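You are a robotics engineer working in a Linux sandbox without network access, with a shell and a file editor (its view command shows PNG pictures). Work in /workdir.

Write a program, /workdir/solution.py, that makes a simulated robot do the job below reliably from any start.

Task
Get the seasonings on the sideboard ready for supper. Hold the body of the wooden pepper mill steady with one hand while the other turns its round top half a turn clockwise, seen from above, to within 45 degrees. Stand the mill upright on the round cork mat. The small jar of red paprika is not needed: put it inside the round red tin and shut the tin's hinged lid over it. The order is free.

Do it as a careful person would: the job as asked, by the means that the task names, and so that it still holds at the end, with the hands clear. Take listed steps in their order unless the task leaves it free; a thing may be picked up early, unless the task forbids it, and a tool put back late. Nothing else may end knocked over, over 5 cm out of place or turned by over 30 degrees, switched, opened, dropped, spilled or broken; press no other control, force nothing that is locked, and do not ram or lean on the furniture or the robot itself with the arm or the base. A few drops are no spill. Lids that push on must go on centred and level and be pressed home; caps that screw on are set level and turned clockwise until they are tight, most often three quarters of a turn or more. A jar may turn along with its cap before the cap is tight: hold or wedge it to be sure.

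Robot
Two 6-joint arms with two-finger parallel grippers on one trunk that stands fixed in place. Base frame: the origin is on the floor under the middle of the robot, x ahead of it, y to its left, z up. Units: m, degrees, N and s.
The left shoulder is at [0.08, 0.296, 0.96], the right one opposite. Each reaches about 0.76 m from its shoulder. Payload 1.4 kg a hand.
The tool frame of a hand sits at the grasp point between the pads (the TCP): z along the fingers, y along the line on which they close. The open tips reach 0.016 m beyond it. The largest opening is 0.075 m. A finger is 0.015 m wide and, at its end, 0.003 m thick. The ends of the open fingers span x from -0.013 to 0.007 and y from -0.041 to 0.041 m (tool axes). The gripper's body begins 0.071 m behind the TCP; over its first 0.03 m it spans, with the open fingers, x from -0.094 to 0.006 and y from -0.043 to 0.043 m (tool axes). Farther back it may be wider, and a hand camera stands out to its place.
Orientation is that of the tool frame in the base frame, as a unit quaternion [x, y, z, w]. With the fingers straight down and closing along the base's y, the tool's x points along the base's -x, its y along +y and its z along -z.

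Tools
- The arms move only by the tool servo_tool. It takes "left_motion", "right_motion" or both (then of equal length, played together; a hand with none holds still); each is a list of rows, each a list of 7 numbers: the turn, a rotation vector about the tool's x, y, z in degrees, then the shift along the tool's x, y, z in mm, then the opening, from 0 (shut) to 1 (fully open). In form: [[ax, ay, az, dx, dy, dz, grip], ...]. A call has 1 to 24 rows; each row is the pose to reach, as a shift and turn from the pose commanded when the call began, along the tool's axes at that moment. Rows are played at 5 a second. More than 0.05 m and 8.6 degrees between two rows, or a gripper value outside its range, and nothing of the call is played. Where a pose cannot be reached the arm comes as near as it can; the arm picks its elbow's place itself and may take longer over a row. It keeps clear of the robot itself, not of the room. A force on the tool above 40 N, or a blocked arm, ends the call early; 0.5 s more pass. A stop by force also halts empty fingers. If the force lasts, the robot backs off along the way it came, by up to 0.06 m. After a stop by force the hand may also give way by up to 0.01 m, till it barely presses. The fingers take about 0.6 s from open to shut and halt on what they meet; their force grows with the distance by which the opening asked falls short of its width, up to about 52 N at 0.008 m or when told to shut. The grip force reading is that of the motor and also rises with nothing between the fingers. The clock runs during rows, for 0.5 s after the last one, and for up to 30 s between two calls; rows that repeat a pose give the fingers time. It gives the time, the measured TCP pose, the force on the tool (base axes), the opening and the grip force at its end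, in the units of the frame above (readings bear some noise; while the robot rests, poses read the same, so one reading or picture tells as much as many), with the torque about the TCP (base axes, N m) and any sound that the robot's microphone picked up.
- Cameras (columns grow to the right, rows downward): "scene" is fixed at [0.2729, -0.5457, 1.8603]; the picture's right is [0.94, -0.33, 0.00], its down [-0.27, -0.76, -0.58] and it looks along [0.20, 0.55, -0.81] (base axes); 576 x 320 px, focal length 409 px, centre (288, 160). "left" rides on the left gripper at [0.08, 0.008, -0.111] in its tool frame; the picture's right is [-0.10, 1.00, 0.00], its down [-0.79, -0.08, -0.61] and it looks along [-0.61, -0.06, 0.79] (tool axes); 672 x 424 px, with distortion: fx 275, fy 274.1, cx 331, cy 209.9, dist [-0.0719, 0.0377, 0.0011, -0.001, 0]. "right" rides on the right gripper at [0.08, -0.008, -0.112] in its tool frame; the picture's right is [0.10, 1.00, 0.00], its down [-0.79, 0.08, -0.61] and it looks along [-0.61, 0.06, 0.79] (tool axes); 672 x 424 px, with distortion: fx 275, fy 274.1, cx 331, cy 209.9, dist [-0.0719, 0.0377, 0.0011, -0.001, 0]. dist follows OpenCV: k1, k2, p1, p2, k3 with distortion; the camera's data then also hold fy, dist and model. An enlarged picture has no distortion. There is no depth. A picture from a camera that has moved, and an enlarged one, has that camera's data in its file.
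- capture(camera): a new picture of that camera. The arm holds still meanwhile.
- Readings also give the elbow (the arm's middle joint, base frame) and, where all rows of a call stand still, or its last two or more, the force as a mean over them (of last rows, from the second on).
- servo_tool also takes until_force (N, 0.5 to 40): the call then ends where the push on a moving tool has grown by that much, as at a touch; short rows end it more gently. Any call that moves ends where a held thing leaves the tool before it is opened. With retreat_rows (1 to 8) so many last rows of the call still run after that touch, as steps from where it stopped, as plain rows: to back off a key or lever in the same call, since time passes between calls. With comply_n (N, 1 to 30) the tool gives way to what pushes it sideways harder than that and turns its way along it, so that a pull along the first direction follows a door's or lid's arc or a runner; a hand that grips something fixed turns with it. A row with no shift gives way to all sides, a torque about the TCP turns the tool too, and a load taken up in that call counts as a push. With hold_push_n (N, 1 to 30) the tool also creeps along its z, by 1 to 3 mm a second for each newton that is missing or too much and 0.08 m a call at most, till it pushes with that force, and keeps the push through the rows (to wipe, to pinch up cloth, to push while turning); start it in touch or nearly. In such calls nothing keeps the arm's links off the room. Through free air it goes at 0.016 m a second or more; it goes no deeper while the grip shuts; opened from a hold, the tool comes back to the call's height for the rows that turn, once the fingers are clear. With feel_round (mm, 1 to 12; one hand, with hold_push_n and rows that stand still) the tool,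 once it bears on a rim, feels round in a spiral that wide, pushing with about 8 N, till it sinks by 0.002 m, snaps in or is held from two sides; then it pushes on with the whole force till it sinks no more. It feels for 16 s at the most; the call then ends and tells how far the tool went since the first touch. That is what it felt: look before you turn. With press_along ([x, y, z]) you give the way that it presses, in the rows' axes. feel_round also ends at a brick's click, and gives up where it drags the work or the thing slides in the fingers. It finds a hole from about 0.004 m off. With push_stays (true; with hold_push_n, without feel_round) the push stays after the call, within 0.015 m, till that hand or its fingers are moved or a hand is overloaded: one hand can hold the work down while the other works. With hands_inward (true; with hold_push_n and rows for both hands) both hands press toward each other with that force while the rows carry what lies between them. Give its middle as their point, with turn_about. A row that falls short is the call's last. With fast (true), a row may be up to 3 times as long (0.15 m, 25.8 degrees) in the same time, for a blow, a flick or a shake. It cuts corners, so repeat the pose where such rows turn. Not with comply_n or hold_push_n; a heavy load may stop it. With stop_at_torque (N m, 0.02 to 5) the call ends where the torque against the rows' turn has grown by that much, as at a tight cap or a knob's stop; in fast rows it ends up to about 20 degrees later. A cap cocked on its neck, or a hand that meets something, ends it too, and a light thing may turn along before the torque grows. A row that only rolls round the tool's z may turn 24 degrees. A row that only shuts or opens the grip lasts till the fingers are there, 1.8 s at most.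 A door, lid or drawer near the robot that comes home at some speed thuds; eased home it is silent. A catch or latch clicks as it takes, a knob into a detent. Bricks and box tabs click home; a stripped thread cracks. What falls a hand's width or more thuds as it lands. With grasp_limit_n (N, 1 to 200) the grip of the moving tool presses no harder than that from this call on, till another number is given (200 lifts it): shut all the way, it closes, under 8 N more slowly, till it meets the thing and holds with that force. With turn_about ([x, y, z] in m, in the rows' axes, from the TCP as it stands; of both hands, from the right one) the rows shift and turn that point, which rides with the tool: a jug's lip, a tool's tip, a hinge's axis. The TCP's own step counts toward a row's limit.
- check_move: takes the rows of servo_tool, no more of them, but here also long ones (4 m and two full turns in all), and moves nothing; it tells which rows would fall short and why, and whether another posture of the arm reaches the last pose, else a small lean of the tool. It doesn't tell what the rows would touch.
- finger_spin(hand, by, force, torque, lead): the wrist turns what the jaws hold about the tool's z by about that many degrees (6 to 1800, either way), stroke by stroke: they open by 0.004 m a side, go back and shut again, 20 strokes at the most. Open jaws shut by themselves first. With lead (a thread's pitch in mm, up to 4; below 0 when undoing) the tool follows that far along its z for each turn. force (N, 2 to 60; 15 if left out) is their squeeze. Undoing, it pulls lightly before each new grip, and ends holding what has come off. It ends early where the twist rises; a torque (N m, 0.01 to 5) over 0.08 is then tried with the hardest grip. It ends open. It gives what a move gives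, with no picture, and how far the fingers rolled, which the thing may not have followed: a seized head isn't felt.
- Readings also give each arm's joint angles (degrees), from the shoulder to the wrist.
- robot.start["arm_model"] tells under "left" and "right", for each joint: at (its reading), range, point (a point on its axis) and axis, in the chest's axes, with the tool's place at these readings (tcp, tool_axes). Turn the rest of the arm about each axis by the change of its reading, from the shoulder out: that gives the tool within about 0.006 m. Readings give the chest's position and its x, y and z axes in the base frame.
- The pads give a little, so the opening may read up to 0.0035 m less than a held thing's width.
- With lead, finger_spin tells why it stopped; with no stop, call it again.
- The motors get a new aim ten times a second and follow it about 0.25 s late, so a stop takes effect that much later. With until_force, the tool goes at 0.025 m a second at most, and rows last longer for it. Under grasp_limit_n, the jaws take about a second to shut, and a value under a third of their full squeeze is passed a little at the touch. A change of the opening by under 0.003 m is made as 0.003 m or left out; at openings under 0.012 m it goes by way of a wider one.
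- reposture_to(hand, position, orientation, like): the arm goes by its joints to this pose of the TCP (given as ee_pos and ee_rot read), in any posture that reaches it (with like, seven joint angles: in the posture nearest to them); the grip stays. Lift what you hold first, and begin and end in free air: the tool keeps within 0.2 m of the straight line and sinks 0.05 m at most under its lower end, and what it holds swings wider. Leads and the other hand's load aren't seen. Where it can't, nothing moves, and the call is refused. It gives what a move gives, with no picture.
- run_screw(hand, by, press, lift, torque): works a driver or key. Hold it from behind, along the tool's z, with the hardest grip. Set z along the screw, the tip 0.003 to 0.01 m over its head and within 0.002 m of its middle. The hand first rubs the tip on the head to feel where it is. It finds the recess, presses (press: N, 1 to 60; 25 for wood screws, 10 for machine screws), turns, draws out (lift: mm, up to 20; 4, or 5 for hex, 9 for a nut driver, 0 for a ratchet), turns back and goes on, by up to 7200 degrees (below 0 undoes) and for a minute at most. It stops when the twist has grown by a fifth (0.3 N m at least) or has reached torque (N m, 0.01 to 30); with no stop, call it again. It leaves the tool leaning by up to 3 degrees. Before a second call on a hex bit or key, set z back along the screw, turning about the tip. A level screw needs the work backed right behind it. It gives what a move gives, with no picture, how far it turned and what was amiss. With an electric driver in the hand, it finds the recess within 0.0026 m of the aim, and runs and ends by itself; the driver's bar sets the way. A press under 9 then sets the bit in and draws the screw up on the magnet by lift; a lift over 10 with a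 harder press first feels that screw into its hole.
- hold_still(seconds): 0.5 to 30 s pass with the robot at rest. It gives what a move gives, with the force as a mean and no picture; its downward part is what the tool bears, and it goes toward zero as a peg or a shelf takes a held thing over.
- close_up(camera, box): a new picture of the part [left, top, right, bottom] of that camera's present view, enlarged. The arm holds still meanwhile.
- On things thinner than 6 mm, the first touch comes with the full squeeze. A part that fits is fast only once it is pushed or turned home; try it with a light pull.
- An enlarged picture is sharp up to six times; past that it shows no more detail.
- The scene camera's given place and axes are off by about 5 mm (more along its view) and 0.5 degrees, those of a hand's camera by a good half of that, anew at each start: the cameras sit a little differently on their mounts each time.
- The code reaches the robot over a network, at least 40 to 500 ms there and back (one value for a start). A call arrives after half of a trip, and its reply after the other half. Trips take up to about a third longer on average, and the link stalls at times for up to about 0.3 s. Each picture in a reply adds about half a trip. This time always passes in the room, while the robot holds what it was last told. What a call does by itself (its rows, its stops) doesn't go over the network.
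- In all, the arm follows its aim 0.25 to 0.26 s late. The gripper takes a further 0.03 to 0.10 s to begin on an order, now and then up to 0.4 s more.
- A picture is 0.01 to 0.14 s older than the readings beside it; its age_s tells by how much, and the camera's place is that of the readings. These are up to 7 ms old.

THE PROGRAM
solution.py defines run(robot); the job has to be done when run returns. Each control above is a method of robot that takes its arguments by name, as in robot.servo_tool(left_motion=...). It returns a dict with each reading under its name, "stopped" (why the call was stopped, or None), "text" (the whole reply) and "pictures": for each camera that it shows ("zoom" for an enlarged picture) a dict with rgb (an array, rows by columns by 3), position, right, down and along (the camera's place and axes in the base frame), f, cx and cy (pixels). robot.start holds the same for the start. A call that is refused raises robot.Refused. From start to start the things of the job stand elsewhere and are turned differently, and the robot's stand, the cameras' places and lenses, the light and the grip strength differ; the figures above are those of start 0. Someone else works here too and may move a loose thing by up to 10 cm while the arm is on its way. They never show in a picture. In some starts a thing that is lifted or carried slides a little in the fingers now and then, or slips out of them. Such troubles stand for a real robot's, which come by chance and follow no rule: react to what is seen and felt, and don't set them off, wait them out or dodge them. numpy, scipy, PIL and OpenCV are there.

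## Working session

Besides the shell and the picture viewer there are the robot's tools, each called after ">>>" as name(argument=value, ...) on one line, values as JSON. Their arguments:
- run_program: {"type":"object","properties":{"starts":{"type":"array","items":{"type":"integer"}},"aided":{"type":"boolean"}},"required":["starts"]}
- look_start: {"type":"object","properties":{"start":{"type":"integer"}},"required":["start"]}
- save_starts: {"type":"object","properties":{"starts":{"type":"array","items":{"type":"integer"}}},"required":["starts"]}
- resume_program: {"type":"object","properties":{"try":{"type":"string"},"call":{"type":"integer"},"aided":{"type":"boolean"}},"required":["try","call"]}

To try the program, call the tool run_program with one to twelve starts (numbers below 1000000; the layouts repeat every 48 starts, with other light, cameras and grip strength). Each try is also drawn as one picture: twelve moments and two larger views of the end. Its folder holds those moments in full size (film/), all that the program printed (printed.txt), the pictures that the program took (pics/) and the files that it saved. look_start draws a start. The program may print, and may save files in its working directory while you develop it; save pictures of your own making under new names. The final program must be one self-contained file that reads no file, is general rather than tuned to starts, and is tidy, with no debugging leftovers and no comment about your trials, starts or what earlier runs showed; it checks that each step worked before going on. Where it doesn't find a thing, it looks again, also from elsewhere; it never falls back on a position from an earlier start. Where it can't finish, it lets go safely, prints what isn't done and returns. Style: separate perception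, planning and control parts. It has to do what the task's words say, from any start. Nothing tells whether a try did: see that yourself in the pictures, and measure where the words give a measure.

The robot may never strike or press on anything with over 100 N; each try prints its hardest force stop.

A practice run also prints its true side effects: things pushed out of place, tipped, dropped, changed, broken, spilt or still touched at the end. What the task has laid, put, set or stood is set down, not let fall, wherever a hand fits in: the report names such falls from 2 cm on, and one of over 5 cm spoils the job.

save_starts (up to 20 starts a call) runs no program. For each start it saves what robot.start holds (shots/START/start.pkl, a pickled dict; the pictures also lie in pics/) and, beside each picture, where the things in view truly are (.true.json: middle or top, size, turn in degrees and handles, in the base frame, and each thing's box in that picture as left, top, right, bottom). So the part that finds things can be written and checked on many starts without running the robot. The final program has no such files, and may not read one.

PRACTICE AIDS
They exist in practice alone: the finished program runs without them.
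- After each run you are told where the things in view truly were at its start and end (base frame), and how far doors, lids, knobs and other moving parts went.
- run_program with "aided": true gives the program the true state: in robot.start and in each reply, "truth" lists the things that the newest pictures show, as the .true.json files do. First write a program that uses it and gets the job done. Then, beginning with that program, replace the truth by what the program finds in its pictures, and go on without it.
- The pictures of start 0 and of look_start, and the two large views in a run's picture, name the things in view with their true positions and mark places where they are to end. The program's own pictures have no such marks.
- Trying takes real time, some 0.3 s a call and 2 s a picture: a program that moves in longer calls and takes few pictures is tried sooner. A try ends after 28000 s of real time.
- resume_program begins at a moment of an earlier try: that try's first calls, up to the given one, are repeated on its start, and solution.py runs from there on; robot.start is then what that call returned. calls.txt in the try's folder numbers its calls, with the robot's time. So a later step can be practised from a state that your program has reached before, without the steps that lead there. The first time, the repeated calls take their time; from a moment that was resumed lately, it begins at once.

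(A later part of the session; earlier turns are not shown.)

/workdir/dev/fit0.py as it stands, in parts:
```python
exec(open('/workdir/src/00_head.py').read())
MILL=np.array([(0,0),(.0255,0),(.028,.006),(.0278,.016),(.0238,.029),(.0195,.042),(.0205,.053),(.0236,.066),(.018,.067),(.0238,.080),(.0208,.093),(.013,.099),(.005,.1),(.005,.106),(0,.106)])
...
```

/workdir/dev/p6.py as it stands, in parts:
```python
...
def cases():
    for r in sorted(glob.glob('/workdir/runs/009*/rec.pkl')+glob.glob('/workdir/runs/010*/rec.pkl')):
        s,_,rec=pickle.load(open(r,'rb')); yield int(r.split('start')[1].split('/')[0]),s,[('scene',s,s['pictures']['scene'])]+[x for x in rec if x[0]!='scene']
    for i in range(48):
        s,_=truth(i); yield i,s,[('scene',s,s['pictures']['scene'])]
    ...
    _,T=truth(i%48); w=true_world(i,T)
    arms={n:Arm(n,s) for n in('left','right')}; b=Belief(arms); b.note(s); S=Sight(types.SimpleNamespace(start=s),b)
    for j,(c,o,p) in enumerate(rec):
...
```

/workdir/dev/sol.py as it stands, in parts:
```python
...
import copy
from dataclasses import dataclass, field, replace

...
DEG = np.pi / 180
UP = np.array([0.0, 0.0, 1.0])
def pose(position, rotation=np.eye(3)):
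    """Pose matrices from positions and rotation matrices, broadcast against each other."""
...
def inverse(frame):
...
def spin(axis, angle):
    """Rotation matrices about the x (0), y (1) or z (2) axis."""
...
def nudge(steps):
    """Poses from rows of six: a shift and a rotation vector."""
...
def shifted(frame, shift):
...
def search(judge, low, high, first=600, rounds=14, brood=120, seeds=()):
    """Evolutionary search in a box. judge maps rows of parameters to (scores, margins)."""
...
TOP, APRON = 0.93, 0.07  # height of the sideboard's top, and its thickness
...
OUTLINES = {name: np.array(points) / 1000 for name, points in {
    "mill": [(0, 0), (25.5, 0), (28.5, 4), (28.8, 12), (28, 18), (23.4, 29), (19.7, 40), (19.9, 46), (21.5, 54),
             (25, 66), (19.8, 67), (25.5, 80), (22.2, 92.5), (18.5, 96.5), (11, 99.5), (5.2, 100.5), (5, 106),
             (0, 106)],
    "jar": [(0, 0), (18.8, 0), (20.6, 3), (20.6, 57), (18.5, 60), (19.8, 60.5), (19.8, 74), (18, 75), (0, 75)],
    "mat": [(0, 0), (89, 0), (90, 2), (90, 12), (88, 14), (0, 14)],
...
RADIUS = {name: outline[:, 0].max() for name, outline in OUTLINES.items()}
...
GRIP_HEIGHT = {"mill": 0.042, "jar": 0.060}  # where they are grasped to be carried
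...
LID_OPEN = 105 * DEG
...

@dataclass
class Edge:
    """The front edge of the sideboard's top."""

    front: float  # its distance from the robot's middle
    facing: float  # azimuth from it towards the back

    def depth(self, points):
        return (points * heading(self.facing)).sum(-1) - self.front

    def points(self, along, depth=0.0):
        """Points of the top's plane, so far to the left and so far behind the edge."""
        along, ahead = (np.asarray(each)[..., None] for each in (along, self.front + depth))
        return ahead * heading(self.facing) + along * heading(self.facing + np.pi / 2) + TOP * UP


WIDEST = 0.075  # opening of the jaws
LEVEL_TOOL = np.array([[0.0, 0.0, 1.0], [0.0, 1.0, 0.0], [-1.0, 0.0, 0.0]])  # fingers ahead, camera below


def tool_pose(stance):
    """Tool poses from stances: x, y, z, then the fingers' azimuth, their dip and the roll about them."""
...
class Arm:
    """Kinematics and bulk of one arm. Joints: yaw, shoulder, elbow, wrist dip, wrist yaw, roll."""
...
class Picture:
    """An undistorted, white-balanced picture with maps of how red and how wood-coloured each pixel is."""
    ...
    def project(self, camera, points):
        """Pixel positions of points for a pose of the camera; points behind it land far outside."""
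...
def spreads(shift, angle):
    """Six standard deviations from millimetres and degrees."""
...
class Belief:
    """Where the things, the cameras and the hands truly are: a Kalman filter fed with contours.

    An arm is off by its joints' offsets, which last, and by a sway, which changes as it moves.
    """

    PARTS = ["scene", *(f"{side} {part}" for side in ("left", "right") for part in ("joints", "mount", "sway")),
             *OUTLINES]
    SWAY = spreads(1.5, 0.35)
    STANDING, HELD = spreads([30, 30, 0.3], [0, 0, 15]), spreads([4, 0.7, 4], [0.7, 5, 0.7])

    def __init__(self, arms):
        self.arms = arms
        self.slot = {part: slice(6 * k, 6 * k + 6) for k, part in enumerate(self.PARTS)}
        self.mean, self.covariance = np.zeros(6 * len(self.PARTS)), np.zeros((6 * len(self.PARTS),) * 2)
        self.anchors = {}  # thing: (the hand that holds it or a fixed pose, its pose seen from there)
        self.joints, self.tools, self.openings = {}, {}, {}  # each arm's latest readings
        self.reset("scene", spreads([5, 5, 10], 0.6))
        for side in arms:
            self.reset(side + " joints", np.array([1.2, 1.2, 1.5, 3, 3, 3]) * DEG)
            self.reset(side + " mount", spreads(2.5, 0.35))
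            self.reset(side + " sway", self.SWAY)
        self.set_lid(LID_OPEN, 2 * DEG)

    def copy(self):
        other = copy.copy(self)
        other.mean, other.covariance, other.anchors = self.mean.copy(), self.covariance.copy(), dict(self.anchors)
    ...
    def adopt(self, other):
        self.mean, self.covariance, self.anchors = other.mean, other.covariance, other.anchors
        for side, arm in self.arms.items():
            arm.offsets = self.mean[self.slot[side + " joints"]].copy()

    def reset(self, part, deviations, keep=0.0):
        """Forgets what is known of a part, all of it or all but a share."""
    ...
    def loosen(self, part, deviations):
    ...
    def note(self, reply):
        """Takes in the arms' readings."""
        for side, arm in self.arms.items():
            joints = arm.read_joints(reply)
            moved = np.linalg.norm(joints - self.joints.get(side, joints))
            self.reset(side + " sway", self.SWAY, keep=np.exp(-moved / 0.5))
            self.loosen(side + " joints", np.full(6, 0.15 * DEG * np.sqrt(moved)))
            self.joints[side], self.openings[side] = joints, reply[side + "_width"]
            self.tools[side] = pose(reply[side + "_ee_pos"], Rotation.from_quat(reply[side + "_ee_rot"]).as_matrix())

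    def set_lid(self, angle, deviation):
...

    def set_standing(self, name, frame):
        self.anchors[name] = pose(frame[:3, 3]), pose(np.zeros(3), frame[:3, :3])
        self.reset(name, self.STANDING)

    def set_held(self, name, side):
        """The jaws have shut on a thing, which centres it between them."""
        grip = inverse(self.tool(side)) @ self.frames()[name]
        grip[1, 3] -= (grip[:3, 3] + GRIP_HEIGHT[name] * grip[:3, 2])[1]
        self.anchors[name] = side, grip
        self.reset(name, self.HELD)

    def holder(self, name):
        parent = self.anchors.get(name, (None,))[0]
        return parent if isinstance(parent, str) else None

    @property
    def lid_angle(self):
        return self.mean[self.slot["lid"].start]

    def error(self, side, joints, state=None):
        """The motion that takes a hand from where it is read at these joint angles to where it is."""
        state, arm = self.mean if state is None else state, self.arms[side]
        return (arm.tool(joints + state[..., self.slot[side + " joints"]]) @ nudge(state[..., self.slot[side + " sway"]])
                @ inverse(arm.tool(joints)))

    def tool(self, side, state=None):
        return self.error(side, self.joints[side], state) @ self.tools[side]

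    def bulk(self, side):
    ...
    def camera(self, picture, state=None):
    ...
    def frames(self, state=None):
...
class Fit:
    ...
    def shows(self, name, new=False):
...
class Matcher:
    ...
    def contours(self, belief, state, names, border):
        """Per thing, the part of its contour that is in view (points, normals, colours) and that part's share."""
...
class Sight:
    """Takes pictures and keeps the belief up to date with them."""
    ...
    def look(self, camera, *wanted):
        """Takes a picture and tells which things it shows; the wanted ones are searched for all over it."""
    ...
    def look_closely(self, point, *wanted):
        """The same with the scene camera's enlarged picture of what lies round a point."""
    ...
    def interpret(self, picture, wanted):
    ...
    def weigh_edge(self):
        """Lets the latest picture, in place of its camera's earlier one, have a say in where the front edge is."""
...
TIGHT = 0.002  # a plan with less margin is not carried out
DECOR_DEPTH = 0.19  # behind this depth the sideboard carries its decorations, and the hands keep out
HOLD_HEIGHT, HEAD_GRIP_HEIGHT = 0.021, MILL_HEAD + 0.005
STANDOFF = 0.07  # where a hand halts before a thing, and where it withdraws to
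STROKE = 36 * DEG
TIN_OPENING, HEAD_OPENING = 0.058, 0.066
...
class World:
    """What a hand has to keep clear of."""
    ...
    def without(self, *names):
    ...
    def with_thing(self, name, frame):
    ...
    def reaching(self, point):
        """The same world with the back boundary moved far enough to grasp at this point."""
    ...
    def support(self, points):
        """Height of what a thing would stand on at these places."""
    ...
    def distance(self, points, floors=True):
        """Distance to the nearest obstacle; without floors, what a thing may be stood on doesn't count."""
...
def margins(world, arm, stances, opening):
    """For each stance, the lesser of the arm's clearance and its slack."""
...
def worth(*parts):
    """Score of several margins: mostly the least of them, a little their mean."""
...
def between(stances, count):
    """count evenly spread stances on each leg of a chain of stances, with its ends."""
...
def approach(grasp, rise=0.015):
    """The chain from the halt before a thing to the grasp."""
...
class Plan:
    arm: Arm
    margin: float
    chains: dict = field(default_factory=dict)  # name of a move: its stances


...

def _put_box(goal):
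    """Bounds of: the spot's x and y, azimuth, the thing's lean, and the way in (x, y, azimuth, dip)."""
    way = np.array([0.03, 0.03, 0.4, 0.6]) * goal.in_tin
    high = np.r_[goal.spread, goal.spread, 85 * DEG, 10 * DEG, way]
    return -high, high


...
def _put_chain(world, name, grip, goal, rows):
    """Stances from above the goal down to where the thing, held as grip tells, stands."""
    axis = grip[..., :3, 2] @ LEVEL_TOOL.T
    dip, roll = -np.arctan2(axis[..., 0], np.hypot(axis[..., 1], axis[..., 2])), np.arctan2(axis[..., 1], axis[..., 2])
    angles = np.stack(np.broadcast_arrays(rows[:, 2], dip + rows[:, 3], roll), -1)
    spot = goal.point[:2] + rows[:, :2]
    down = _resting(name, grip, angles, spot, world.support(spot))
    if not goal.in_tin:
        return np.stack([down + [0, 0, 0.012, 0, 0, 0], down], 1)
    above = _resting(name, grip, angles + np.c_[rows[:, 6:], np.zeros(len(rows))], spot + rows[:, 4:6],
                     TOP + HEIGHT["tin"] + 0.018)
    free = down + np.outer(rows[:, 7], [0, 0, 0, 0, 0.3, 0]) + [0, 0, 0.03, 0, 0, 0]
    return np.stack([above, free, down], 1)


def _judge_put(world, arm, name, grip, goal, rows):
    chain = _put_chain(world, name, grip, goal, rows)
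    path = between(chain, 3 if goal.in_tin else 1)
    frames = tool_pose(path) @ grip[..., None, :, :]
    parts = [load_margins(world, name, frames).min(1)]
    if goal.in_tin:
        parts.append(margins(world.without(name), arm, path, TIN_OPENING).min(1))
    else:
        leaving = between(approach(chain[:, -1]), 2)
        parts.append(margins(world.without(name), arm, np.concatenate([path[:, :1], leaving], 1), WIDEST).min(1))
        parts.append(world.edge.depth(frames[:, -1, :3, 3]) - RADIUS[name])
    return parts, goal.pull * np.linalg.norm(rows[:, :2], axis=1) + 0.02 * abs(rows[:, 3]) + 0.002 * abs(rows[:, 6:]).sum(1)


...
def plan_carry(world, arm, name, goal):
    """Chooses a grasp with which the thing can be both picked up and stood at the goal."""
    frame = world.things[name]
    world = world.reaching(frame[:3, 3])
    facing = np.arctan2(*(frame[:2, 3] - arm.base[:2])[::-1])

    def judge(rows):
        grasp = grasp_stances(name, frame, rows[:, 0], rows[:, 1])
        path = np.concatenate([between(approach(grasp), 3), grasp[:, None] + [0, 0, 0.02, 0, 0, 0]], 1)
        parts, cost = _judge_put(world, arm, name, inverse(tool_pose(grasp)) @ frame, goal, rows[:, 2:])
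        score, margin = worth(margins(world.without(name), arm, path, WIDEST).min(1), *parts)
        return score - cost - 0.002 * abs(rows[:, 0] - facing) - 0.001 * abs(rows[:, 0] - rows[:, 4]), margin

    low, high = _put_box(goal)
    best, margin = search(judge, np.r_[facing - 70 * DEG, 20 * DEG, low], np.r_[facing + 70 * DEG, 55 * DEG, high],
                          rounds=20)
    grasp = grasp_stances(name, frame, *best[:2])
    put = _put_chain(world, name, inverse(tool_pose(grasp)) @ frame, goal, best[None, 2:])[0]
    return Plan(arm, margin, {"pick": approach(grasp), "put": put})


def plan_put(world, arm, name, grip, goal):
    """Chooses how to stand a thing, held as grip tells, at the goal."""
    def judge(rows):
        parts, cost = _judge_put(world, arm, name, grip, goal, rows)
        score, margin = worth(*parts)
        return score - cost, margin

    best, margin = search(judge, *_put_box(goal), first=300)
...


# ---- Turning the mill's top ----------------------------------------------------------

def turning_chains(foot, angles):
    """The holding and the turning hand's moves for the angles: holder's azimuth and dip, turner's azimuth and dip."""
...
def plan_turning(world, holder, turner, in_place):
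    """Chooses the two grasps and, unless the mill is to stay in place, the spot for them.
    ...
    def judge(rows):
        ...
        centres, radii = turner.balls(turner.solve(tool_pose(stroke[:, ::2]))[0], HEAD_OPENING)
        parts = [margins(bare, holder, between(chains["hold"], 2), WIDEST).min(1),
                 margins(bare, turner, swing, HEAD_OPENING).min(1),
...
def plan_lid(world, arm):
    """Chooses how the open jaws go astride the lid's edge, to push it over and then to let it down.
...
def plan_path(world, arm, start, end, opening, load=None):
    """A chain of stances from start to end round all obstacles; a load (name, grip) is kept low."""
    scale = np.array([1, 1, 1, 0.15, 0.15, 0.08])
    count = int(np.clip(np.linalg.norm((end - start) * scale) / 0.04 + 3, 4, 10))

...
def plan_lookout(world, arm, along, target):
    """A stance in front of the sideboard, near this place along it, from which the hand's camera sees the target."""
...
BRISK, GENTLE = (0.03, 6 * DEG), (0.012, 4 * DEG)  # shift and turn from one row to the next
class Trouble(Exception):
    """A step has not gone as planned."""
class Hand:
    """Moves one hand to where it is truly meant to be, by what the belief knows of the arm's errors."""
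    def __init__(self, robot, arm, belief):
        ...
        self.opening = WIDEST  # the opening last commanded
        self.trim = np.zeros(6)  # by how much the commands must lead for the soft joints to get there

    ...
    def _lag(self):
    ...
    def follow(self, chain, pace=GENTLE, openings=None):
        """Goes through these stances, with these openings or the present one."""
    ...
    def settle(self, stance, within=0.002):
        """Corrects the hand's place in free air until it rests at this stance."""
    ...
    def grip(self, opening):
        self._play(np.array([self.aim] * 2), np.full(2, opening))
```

```bash
cd /workdir; python - <<'E'
p=open('src/10_perception.py').read()
def rep(a,b):
    global p
    assert a in p,a
    p=p.replace(a,b)
rep('''    An arm is off by its joints' offsets, which last, and by a sway, which changes as it moves.
''','''    An arm is off by its joints' offsets and by a shift, measured at the pose that it starts in, which both last,
    and by a sway, which changes as it moves.
''')
rep('''PARTS = ["scene", *(f"{side} {part}" for side in ("left", "right") for part in ("joints", "mount", "sway")),
             *OUTLINES]
    SWAY = spreads(1.5, 0.35)''','''PARTS = ["scene", *OUTLINES,
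             *(f"{side} {part}" for side in ("left", "right") for part in ("joints", "shift", "sway", "mount"))]
    SWAY = spreads(1.3, 0.25)''')
rep('''    def __init__(self, arms):
        self.arms = arms
''','''    def __init__(self, arms, start):
        self.arms = arms  # kept as they truly are, for planning
        self.models = copy.deepcopy(arms)  # as the readings have them
''')
rep('''np.array([1.2, 1.2, 1.5, 3, 3, 3]) * DEG)
            self.reset(side + " mount", spreads(2.5, 0.35))''','''np.array([0.5, 0.5, 0.5, 3.5, 2.5, 3]) * DEG)
            self.reset(side + " shift", spreads([4, 4, 2.5], 0))
            self.reset(side + " mount", spreads([2, 2, 3.5], 0.35))''')
rep('''        self.set_lid(LID_OPEN, 2 * DEG)
''','''        self.set_lid(LID_OPEN, 2 * DEG)
        self.note(start)
        self.first_joints = dict(self.joints)
''')
rep('''            arm.offsets = self.mean[self.slot[side + " joints"]].copy()
''','''            arm.offsets = self.mean[self.slot[side + " joints"]].copy()
            arm.base = self.models[side].base + self._shift(side, self.mean)
''')
rep("0.15 * DEG * np.sqrt(moved)","0.06 * DEG * np.sqrt(moved)")
a=p.index("    def error("); b=p.index("    def tool(self, side")
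p=p[:a]+'''    def _shift(self, side, state):
        model, first = self.models[side], self.first_joints[side]
        drift = model.tool(first + state[..., self.slot[side + " joints"]]) - model.tool(first)
        return state[..., self.slot[side + " shift"]][..., :3] - drift[..., :3, 3]

    def error(self, side, joints, state=None):
        """The motion that takes a hand from where it is read at these joint angles to where it is."""
        state, model = self.mean if state is None else state, self.models[side]
        tool = shifted(model.tool(joints + state[..., self.slot[side + " joints"]]), self._shift(side, state))
        return tool @ nudge(state[..., self.slot[side + " sway"]]) @ inverse(model.tool(joints))

'''+p[b:]
rep('''    def set_standing(self, name, frame):
        self.anchors[name] = pose(frame[:3, 3]), pose(np.zeros(3), frame[:3, :3])
        self.reset(name, self.STANDING)
''','''    def set_standing(self, name, frame, deviations=STANDING):
        self.anchors[name] = pose(frame[:3, 3]), pose(np.zeros(3), frame[:3, :3])
        self.reset(name, deviations)
''')
rep('''        grip[1, 3] -= (grip[:3, 3] + GRIP_HEIGHT[name] * grip[:3, 2])[1]
''','''        grip = pose(np.zeros(3), spin(0, np.arctan(grip[1, 2] / grip[2, 2]) * (abs(grip[2, 2]) > 0.3))) @ grip
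        grip[1, 3] -= (grip[:3, 3] + GRIP_HEIGHT[name] * grip[:3, 2])[1]
''')
rep('''    @property
    def lid_angle''','''    def load(self, side):
        """What a hand holds and its pose in the hand, or None."""
        for name in self.anchors:
            if self.holder(name) == side:
                return name, nudge(self.mean[self.slot[name]]) @ self.anchors[name][1]
        return None

    def place(self, name):
        return self.frames()[name][:3, 3]

    @property
    def lid_angle''')
open('src/10_perception.py','w').write(p)

p=open('src/20_planning.py').read()
a=p.index("@dataclass\nclass Goal"); b=p.index("def _put_box")
p=p[:a]+'''@dataclass
class Goal:
    """Where a thing is to stand: within spread of a point or of another thing's middle, the nearer the better."""

    target: object
    spread: float = 0.0
    pull: float = 0.3  # margin that is worth giving up for each metre nearer to it

    @property
    def thing(self):
        return self.target if isinstance(self.target, str) else None

    @property
    def in_tin(self):
        return self.thing == "tin"

    def point(self, world):
        return world.things[self.thing][:3, 3] if self.thing else self.target


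'''+p[b:]
rep("spot = goal.point[:2] + rows[:, :2]","spot = goal.point(world)[:2] + rows[:, :2]")
rep("down + [0, 0, 0.012, 0, 0, 0]","down + LIFT")
rep("STROKE = 36 * DEG","LIFT = np.array([0, 0, 0.01, 0, 0, 0])  # how far a thing is carried above what it stands on\nSTROKE = 36 * DEG")
rep("MILL_HEAD + 0.005","MILL_HEAD + 0.006")
rep('''    return parts, goal.pull * np.linalg.norm(rows[:, :2], axis=1) + 0.02 * abs(rows[:, 3]) + 0.002 * abs(rows[:, 6:]).sum(1)
''','''    cost = goal.pull * np.linalg.norm(rows[:, :2], axis=1) + 0.02 * abs(rows[:, 3]) + 0.002 * abs(rows[:, 6:]).sum(1)
    return parts, cost, chain
''')
rep("parts, cost = _judge_put(world, arm, name, inverse","parts, cost, _ = _judge_put(world, arm, name, inverse")
rep('''    world = world.reaching(frame[:3, 3])
    facing''','''    world = world.reaching(frame[:3, 3]).reaching(goal.point(world))
    facing''')
rep('''{"pick": approach(grasp), "put": put})''','''{"pick": approach(grasp), "put": put}, best[2:])''')
a=p.index("def plan_put("); b=p.index("# ---- Turning")
p=p[:a]+'''def plan_put(world, arm, name, grip, goal, earlier=None):
    """Chooses how to stand a thing, held as grip tells, at the goal; if it can, much as an earlier plan did."""
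    world = world.reaching(goal.point(world))

    def judge(rows):
        parts, cost, chain = _judge_put(world, arm, name, grip, goal, rows)
        score, margin = worth(*parts)
        if earlier is not None:
            cost = cost + 0.03 * np.linalg.norm((chain[:, 0] - earlier.chains["put"][0]) * STANCE_SCALE, axis=1)
        return score - cost, margin

    best, margin = search(judge, *_put_box(goal), first=300, seeds=[] if earlier is None else [earlier.choice])
    return Plan(arm, margin, {"put": _put_chain(world, name, grip, goal, best[None])[0]}, best)


'''+p[b:]
rep('''    chains: dict = field(default_factory=dict)  # name of a move: its stances
''','''    chains: dict  # name of a move: its stances
    choice: np.ndarray = None  # the parameters that they come from
''')
rep("    scale = np.array([1, 1, 1, 0.15, 0.15, 0.08])\n","")
p=p.replace("* scale","* STANCE_SCALE")
rep("STANDOFF = 0.07","STANCE_SCALE = np.array([1, 1, 1, 0.15, 0.15, 0.08])  # about how far the hand moves with each of a stance's numbers\nSTANDOFF = 0.07")
rep("[margins(bare, holder, between(chains[\"hold\"], 2), WIDEST).min(1),","[margins(bare, holder, between(chains[\"hold\"], 2), WIDEST).min(1) + 0.004,")
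open('src/20_planning.py','w').write(p)
p=open('src/00_head.py').read(); rep("dataclass, field, replace","dataclass, replace"); open('src/00_head.py','w').write(p)
p=open('src/30_control.py').read()
rep('''        self.trim = np.zeros(6)''','''        self.way_out = None  # opening and stances by which it gets clear of what it is near
        self.trim = np.zeros(6)''')
p+='''    def back_out(self):
        """Opens the jaws and leaves what the hand is near, by the way it has been given."""
        if self.way_out is not None:
            (opening, chain), self.way_out = self.way_out, None
            if opening > self.opening:
                self.grip(opening)
            self.follow(chain)
            self.trim = np.zeros(6)


'''
p=p.replace('''np.full(2, opening))


    def back_out''','''np.full(2, opening))

    def back_out''')
open('src/30_control.py','w').write(p)
E
cat > src/40_task.py <<'E'
# ======================================================================================
# The job
# ======================================================================================

THINGS = ("tin", "mat", "mill", "jar")
GOOD = 0.008  # a margin with which no other way is looked for
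LOOKOUT, PARKING = 0.13, 0.33  # how far aside of the middle a hand looks over the sideboard, and waits
WIDTHS = {"mill": (0.034, 0.060), "head": (0.036, 0.056), "jar": (0.032, 0.047)}  # of jaws shut on these


class Job:
    def __init__(self, robot):
        arms = {side: Arm(side, robot.start) for side in ("left", "right")}
        self.belief = Belief(arms, robot.start)
        self.sight = Sight(robot, self.belief)
        self.hands = {side: Hand(robot, arm, self.belief) for side, arm in arms.items()}
        self.turned = 0.0  # how far the mill's top has been turned

    # ---- Getting about and looking ---------------------------------------------------

    def other(self, hand):
        return self.hands["left" if hand.side == "right" else "right"]

    def world(self):
        return World(self.sight.edge, self.belief.frames(), self.belief.lid_angle)

    def travel(self, hand, stance):
        centres, radii = zip(*self.belief.bulk(self.other(hand).side))
        world = replace(self.world(), other_arm=(np.concatenate(centres), np.concatenate(radii)))
        load = self.belief.load(hand.side)
        world = world.reaching(hand.stance[:3]).reaching(stance[:3]).without(*(load or ())[:1])
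        plan = plan_path(world, hand.arm, hand.stance, stance, hand.width, load)
        if plan.margin < 0:
            raise Trouble(f"the {hand.side} hand has no clear way")
        hand.follow(plan.chains["path"][1:], BRISK if load is None else STEADY)

    def stand_by(self, hand, aside=PARKING, target=None):
        """Takes an empty hand in front of the sideboard, from where its camera sees the things."""
        edge, side = self.sight.edge, hand.arm.side
        target = edge.points(side * max(aside - 0.23, 0), 0.1) if target is None else target
        stance = plan_lookout(self.world(), hand.arm, side * aside, target)
        if np.linalg.norm((stance - hand.stance) * STANCE_SCALE) > 0.025:
            self.travel(hand, stance)

    def unknown(self):
        return [name for name in THINGS if name not in self.belief.anchors]

    def survey(self):
        """Finds the things and the sideboard's edge, and learns how far each hand is off."""
        self.sight.interpret(self.sight.scene, THINGS)
        self.sight.weigh_edge()
        for hand in self.hands.values():
            hand.follow(hand.stance - [0.06, 0, 0, 0, 0, 0], STEADY)
        for hand in self.hands.values():
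            for aside in (LOOKOUT, PARKING):
                self.stand_by(hand, aside)
                self.sight.look(hand.side, *self.unknown())
                self.sight.weigh_edge()

    def views(self, name, first=None):
        """Looks for a thing from more and more places, and yields what each picture shows."""
        hands = sorted(self.hands.values(), key=lambda hand: hand is not first)
        for hand in hands:
            yield self.sight.look(hand.side, name)
        if name in self.belief.frames():
            yield self.sight.look_closely(self.belief.place(name), name)
        yield self.sight.look("scene", name)
        for hand in hands[::-1]:
            if hand.way_out is None and self.belief.load(hand.side) is None:
                for aside in (LOOKOUT, -0.02, 0.45, PARKING):
                    try:
                        self.stand_by(hand, aside, self.belief.place(name) if name in self.belief.frames() else None)
                    except Trouble:
                        continue
                    yield self.sight.look(hand.side, name)
                yield self.sight.look("scene", name)

    def locate(self, name, first=None):
        if not any(name in seen for seen in self.views(name, first)):
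            raise Trouble(f"the {name} is not to be seen")
        return self.belief.place(name)

    def close_in(self, hand, name, chain, opening):
        """Brings the open jaws round a thing along a chain of stances, which is corrected by sight on the way."""
        planned = self.belief.place(name)

        def corrected(limit):
            shift = self.locate(name, hand) - planned
            if np.linalg.norm(shift) > limit:
                raise Trouble(f"the {name} is not where it was")
            return chain + np.r_[shift, 0, 0, 0]

        if abs(hand.opening - opening) > 0.002:
            hand.grip(opening)
        self.travel(hand, chain[0])
        hand.way_out = opening, chain[:1]
        near = corrected(0.012)
        hand.follow(near[0] + (near[1] - near[0]) * 0.4)
        near = corrected(0.012)
        hand.follow(near[1])
        hand.settle(near[1])
        return near

    def clasp(self, hand, part):
        hand.grip(0.0)
        self.check_width(hand, part)

    @staticmethod
    def check_width(hand, part):
        if not WIDTHS[part][0] < hand.width < WIDTHS[part][1]:
            raise Trouble(f"the {hand.side} hand does not hold the {part}")

    # ---- Carrying --------------------------------------------------------------------

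    def carry_plan(self, world, name, goal):
        """The better hand's plan for carrying a thing to the goal."""
        plans, ends = [], np.array([world.things[name][:3, 3], goal.point(world)])
        for arm in sorted(self.belief.arms.values(), key=lambda arm: np.linalg.norm(ends - arm.base, axis=1).max()):
            if not plans or plans[0].margin < 1.5 * GOOD and np.linalg.norm(ends - arm.base, axis=1).max() < 0.76:
                plans.append(plan_carry(world, arm, name, goal))
        return max(plans, key=lambda plan: plan.margin)

    def route(self, name, goal):
        """The first leg's goal and plan: to the goal itself, or to a spot from where it is easier to reach."""
        world = self.world()
        best = goal, self.carry_plan(world, name, goal)
        margin = best[1].margin + 0.003
        for spot in free_spots(world, name, goal) if best[1].margin < GOOD else []:
            second = self.carry_plan(world.with_thing(name, pose(spot)), name, goal)
            if second.margin > margin:
                first = self.carry_plan(world, name, Goal(spot))
                if first.margin > margin:
                    best, margin = (Goal(spot), first), min(first.margin, second.margin)
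            if margin > 1.3 * GOOD:
                break
        return best

    def carry(self, name, goal):
        self.locate(name)
        for _ in range(3):
            leg, plan = self.route(name, goal)
            if plan.margin < TIGHT:
                break
            hand = self.hands[plan.arm.name]
            self.stand_by(self.other(hand))
            self.close_in(hand, name, plan.chains["pick"], WIDEST)
            self.clasp(hand, name)
            self.belief.set_held(name, hand.side)
            hand.way_out = None
            hand.follow(hand.stance + LIFT)
            self.put(hand, leg, plan)
            if leg is goal:
                return hand
        raise Trouble(f"there is no room to carry the {name}")

    def put(self, hand, goal, plan=None):
        """Stands what a hand holds at the goal, and leaves it."""
        name = self.belief.load(hand.side)[0]
        for _ in range(5):
            self.check_width(hand, name)
            seen = self.sight.look(hand.side)
            if goal.thing and goal.thing not in seen:
                self.locate(goal.thing, self.other(hand))
            plan = plan_put(self.world(), hand.arm, *self.belief.load(hand.side), goal, plan)
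            if plan.margin < TIGHT:
                raise Trouble(f"there is no room to put the {name} down")
            chain = plan.chains["put"]
            if np.linalg.norm((chain[0] - hand.stance) * STANCE_SCALE) < 0.015:
                break
            self.travel(hand, chain[0])
        hover = chain[-1] + LIFT / 2
        hand.way_out = (TIN_OPENING, chain[-2::-1]) if goal.in_tin else (WIDEST, approach(chain[-1])[:1])
        hand.follow([*chain[:-1], hover])
        hand.settle(hover)
        self.check_width(hand, name)
        hand.follow(chain[-1] - LIFT / 5)
        self.set_free(name)
        hand.back_out()

    def set_free(self, name):
        foot = self.belief.place(name)
        foot[2] = self.world().support(foot)
        self.belief.set_standing(name, pose(foot), spreads([5, 5, 0.3], 0))

    # ---- The four steps --------------------------------------------------------------

    def stow_jar(self):
        self.carry("jar", Goal("tin", 0.03, 0.05))
        del self.belief.anchors["jar"]

    def shut_lid(self):
        self.locate("lid", self.hands["right"])
        plans = []
        for arm in sorted(self.belief.arms.values(), key=lambda arm: np.linalg.norm(self.belief.place("lid") - arm.base)):
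            if not plans or plans[0].margin < GOOD:
                plans.append(plan_lid(self.world(), arm))
        plan = max(plans, key=lambda each: each.margin)
        if plan.margin < TIGHT:
            raise Trouble("there is no room to shut the lid")
        hand, chains, planned = self.hands[plan.arm.name], plan.chains, self.belief.place("lid")
        self.stand_by(self.other(hand))
        hand.grip(chains["openings"][0])
        self.travel(hand, chains["enter"][0])
        shift = np.r_[self.locate("lid", hand) - planned, 0, 0, 0]
        if np.linalg.norm(shift) > 0.012:
            raise Trouble("the lid is not where it was")
        hand.way_out = hand.opening, chains["enter"][:1] + shift
        hand.follow(chains["enter"] + shift)
        hand.settle(chains["enter"][1] + shift)
        hand.follow(chains["swing"][1:] + shift, openings=chains["openings"][1:])
        hand.way_out = hand.opening, chains["leave"][1:] + shift
        hand.back_out()
        self.belief.set_lid(0.0, 3 * DEG)
        self.stand_by(hand)
        self.locate("lid", hand)
        if self.belief.lid_angle > 5 * DEG:
            raise Trouble("the lid is not shut")

    def turning_plan(self, in_place):
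        world, arms = self.world(), list(self.belief.arms.values())
        plans = [plan_turning(world, holder, turner, in_place) for holder, turner in (arms, arms[::-1])]
        return max(plans, key=lambda plan: plan.margin - 0.02 * np.linalg.norm(plan.chains["foot"] - self.belief.place("mill")))

    def turn_top(self):
        self.locate("mill")
        plan = self.turning_plan(in_place=True)
        if plan.margin < GOOD:
            self.locate("mill", self.carry("mill", Goal(self.turning_plan(in_place=False).chains["foot"])))
            plan = self.turning_plan(in_place=True)
        if plan.margin < TIGHT:
            raise Trouble("there is no room for both hands at the mill")
        holder = self.hands[plan.arm.name]
        turner = self.other(holder)
        self.stand_by(turner)
        self.close_in(holder, "mill", turning_chains(self.belief.place("mill"), plan.chains["angles"])["hold"], WIDEST)
        self.clasp(holder, "mill")
        self.belief.loosen("mill", spreads([3, 3, 0], 0))
        reach = turning_chains(self.belief.place("mill"), plan.chains["angles"])["reach"]
        begin = self.close_in(turner, "mill", reach, HEAD_OPENING)[1]
        while self.turned < np.pi - 8 * DEG:
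            end = begin - [0, 0, 0, min(STROKE, np.pi - self.turned), 0, 0]
            self.clasp(turner, "head")
            before = turner.stance[3] - holder.stance[3]
            turner.follow(end)
            self.turned += before - (turner.stance[3] - holder.stance[3])
            self.check_width(turner, "head")
            self.check_width(holder, "mill")
            turner.grip(HEAD_OPENING)
            turner.follow(begin)
            turner.settle(begin)
        turner.back_out()
        self.stand_by(turner)
        holder.back_out()

    def stand_mill(self):
        hand = self.carry("mill", Goal("mat", 0.02))
        if np.linalg.norm((self.locate("mill", hand) - self.locate("mat", hand))[:2]) > 0.04:
            raise Trouble("the mill is not on the mat")


def run(robot):
    job = Job(robot)
    job.survey()
    job.stow_jar()
    job.shut_lid()
    job.turn_top()
    job.stand_mill()
    for hand in job.hands.values():
        job.stand_by(hand)
E
sed -i 's/^BRISK, GENTLE = .*/BRISK, STEADY, GENTLE = (0.03, 6 * DEG), (0.02, 5 * DEG), (0.012, 4 * DEG)  # shift and turn from row to row/' src/30_control.py
python - <<'E'
p=open('/workdir/src/20_planning.py').read()
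p=p.replace("# ---- Turning the mill's top",'''def free_spots(world, name, goal):
    """A few roomy spots at which a thing might be put down on its way, the likeliest to help first."""
    along, depth = np.meshgrid(np.arange(-0.2, 0.26, 0.01), np.arange(0.06, 0.125, 0.02))
    spots = world.edge.points(along.ravel(), depth.ravel())
    room = np.minimum.reduce([world.without(name).distance(spots + height * UP, floors=False) for height in (0.03, 0.14)]
                             + [np.linalg.norm(spots - world.things["mat"][:3, 3], axis=1) - RADIUS["mat"] + 0.03])
    merit = np.minimum(room, 0.16) - 0.2 * abs(along.ravel()) - 0.1 * np.linalg.norm(spots - goal.point(world), axis=1)
    merit[room < RADIUS[name] + 0.04] = -np.inf
    found = []
    while len(found) < 4 and np.isfinite(merit.max()):
        found.append(spots[merit.argmax()])
        merit[np.linalg.norm(spots - found[-1], axis=1) < 0.05] = -np.inf
    return found


# ---- Turning the mill's top''')
open('/workdir/src/20_planning.py','w').write(p)
E
cat > dev/hooks.py <<'E'


# ---- dev hooks
import pickle as _pk, time as _tm, traceback as _tb
_f = None; _rec = []; _last = [None]
def _log(*a):
    with np.printoptions(precision=1, suppress=True, linewidth=250):
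        print(*a, file=_f, flush=True)
def _st(s): return np.r_[s[:3]*1e3, s[3:]/DEG].round().astype(int).tolist()
def _wrap(owner, name, fn):
    get = owner.__getitem__ if isinstance(owner, dict) else lambda n: getattr(owner, n)
    old = get(name)
    def new(*a, **k):
        t = _tm.process_time()
        try: r = old(*a, **k)
        except Exception as e:
            fn(a, k, e, _tm.process_time() - t); raise
        fn(a, k, r, _tm.process_time() - t); return r
    owner.__setitem__(name, new) if isinstance(owner, dict) else setattr(owner, name, new)
def _note(a, k, r, t): _last[0] = a[1]
def _played(a, k, r, t):
    h, o = a[0], _last[0]; lag = h._lag()
    extra = {k: v for k, v in o.items() if 'sound' in k or 'reach' in k or 'clear' in k or 'hear' in k}
    _log('  t%.0f' % o['clock'], h.side[0], len(a[1]), _st(h.stance), 'lag', lag[:3]*1e3, lag[3:]/DEG, 'w%.1f' % (h.width*1e3), 'F', np.array(o[h.side+'_ft_force']), o['stopped'] or '', extra or '')
    if o['stopped'] or extra: _log('   TEXT', o['text'][-400:].replace('\n', ' | '))
def _seen(a, k, r, t):
    s = a[0]; b = s.belief; F = b.frames(); c = a[1].camera
    _log(' see', len(_rec) - 1, c, list(a[2]) or '', ' '.join('%s%s(%.0f,%.0f,%.0f)' % (n, '*' if not isinstance(r, Exception) and n in r else '', *(F[n][:3, 3]-[0, 0, TOP])*1e3) for n in F if n != 'lid'), 'lid%s%.0f' % ('*' if not isinstance(r, Exception) and 'lid' in r else '', b.lid_angle/DEG), '|', _q[0], 'sway', b.mean[b.slot[c+' sway']][:3]*1e3 if c != 'scene' else '', *['tilt %.0f' % (np.arccos(min(1,F[n][2, 2]))/DEG) for n in F if b.holder(n)])
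    _q[0] = None
_q = [None]
def _fit(a, k, r, t):
    if _q[0] is None and not isinstance(r, Exception): _q[0] = 'chi%.0f ' % r.surprise + ' '.join('%s %.2f/%.1f' % (n, q, r.visible[n]) for n, q in r.quality.items())
def _plan(name):
    def fn(a, k, r, t):
        if isinstance(r, Plan): _log(' ' + name, r.arm.name, 'margin %.1f' % (r.margin*1e3), '%.1fs' % t, {k: _st(v[-1]) if np.ndim(v) == 2 else (v*1e3 if k == 'foot' else v/DEG).round().tolist() for k, v in r.chains.items() if k in ('pick', 'put', 'foot', 'swing') or k == 'angles' and len(v) == 4})
    return fn
_wrap(Belief, 'note', _note); _wrap(Hand, '_play', _played); _wrap(Sight, 'interpret', _seen); _wrap(Matcher, 'fit', _fit)
_wrap(Sight, 'weigh_edge', lambda a, k, r, t: _log(' edge %.0f %.1f' % (a[0].edge.front*1e3, a[0].edge.facing/DEG)))
for _n in ['plan_carry', 'plan_put', 'plan_turning', 'plan_lid', 'plan_path']: _wrap(globals(), _n, _plan(_n))
for _n in ['survey', 'stow_jar', 'shut_lid', 'turn_top', 'stand_mill']:
    _wrap(Job, _n, lambda a, k, r, t, n=_n: _log('==', n, repr(r), 'turned %.0f' % (a[0].turned/DEG), [(a[0].belief.mean[a[0].belief.slot[s+' joints']]/DEG).round(1) for s in ('left', 'right')]))
_oi = Sight.interpret
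def _interp(self, picture, wanted):
    b = self.belief
    _rec.append((picture.camera, _raw[0], copy.deepcopy(b.__dict__ | {'arms': None, 'models': None}), list(wanted), self.edge and (self.edge.front, self.edge.facing)))
    r = _oi(self, picture, wanted)
    im = picture.rgb.clip(0, 255).astype(np.uint8)[:, :, ::-1].copy(); cam = b.camera(picture)
    for n, (P, _, _) in self.matcher.contours(b, b.mean, b.frames(), 2)[0].items():
        for p in picture.project(cam, P): cv2.circle(im, tuple(p.round().astype(int).tolist()), 1, (0, 255, 0) if n in r else (255, 0, 255), -1)
    cv2.imwrite('see%03d.jpg' % (len(_rec) - 1), im if picture.camera == 'scene' else im[::-1, ::-1])
    return r
Sight.interpret = _interp
_raw = [None]; _op = Picture.__init__
def _pinit(self, camera, data): _raw[0] = data; _op(self, camera, data)
Picture.__init__ = _pinit
_run = run
def run(robot):
    global _f
    _f = open('log.txt', 'w')
    try: _run(robot)
    except Exception: _log(_tb.format_exc()); print(_tb.format_exc()[-600:])
    finally: _pk.dump((robot.start, _rec), open('rec.pkl', 'wb'))
E
cat > dev/build.sh <<'E'
#!/bin/bash
cd /workdir; cat src/*.py > dev/sol.py
if [ "$1" = final ]; then cp dev/sol.py solution.py; else cat dev/sol.py dev/hooks.py > solution.py; fi
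python -c "import solution"
E
dev/build.sh; cd dev; sed -i 's/b=Belief(arms); b.note(s)/b=Belief(arms,s)/' p*.py; sed -i 's/    for i in range(48):/    for i in []:/' p6.py; export OMP_NUM_THREADS=1 OPENBLAS_NUM_THREADS=1; time (python p6.py 0 > a.txt & python p6.py 1 > b.txt; wait); cat a.txt b.txt | awk 'NR%5==0'
```

```text
33 right tin*:4 mat*:3 mill*:3 jar*:4 lid*:5 edge 4 0.5 0.6 0.4
59 right tin*:6 mat*:8 mill*:7 jar*:6 lid*:6 edge 8 -0.5 0.3 0.2
74 right mat*:3 mill*:3 jar*:3 tin*:3 lid*:4 edge 2 0.0 0.5 0.3
83 right mat*:3 mill*:3 jar*:2 tin*:3 lid*:4 edge 0 0.0 0.3 0.2
48 right tin*:16 mat*:16 mill*:15 jar*:17 lid*:18 edge 6 0.5 0.5 0.3
70 right tin*:6 mat*:4 mill*:4 jar:5 lid*:5 edge 2 0.0 0.3 0.2
78 right tin*:2 mat*:3 mill*:3 jar*:2 lid*:2 edge 4 0.0 0.3 0.2
real	0m41.524s
user	1m7.926s
sys	0m4.477s
```

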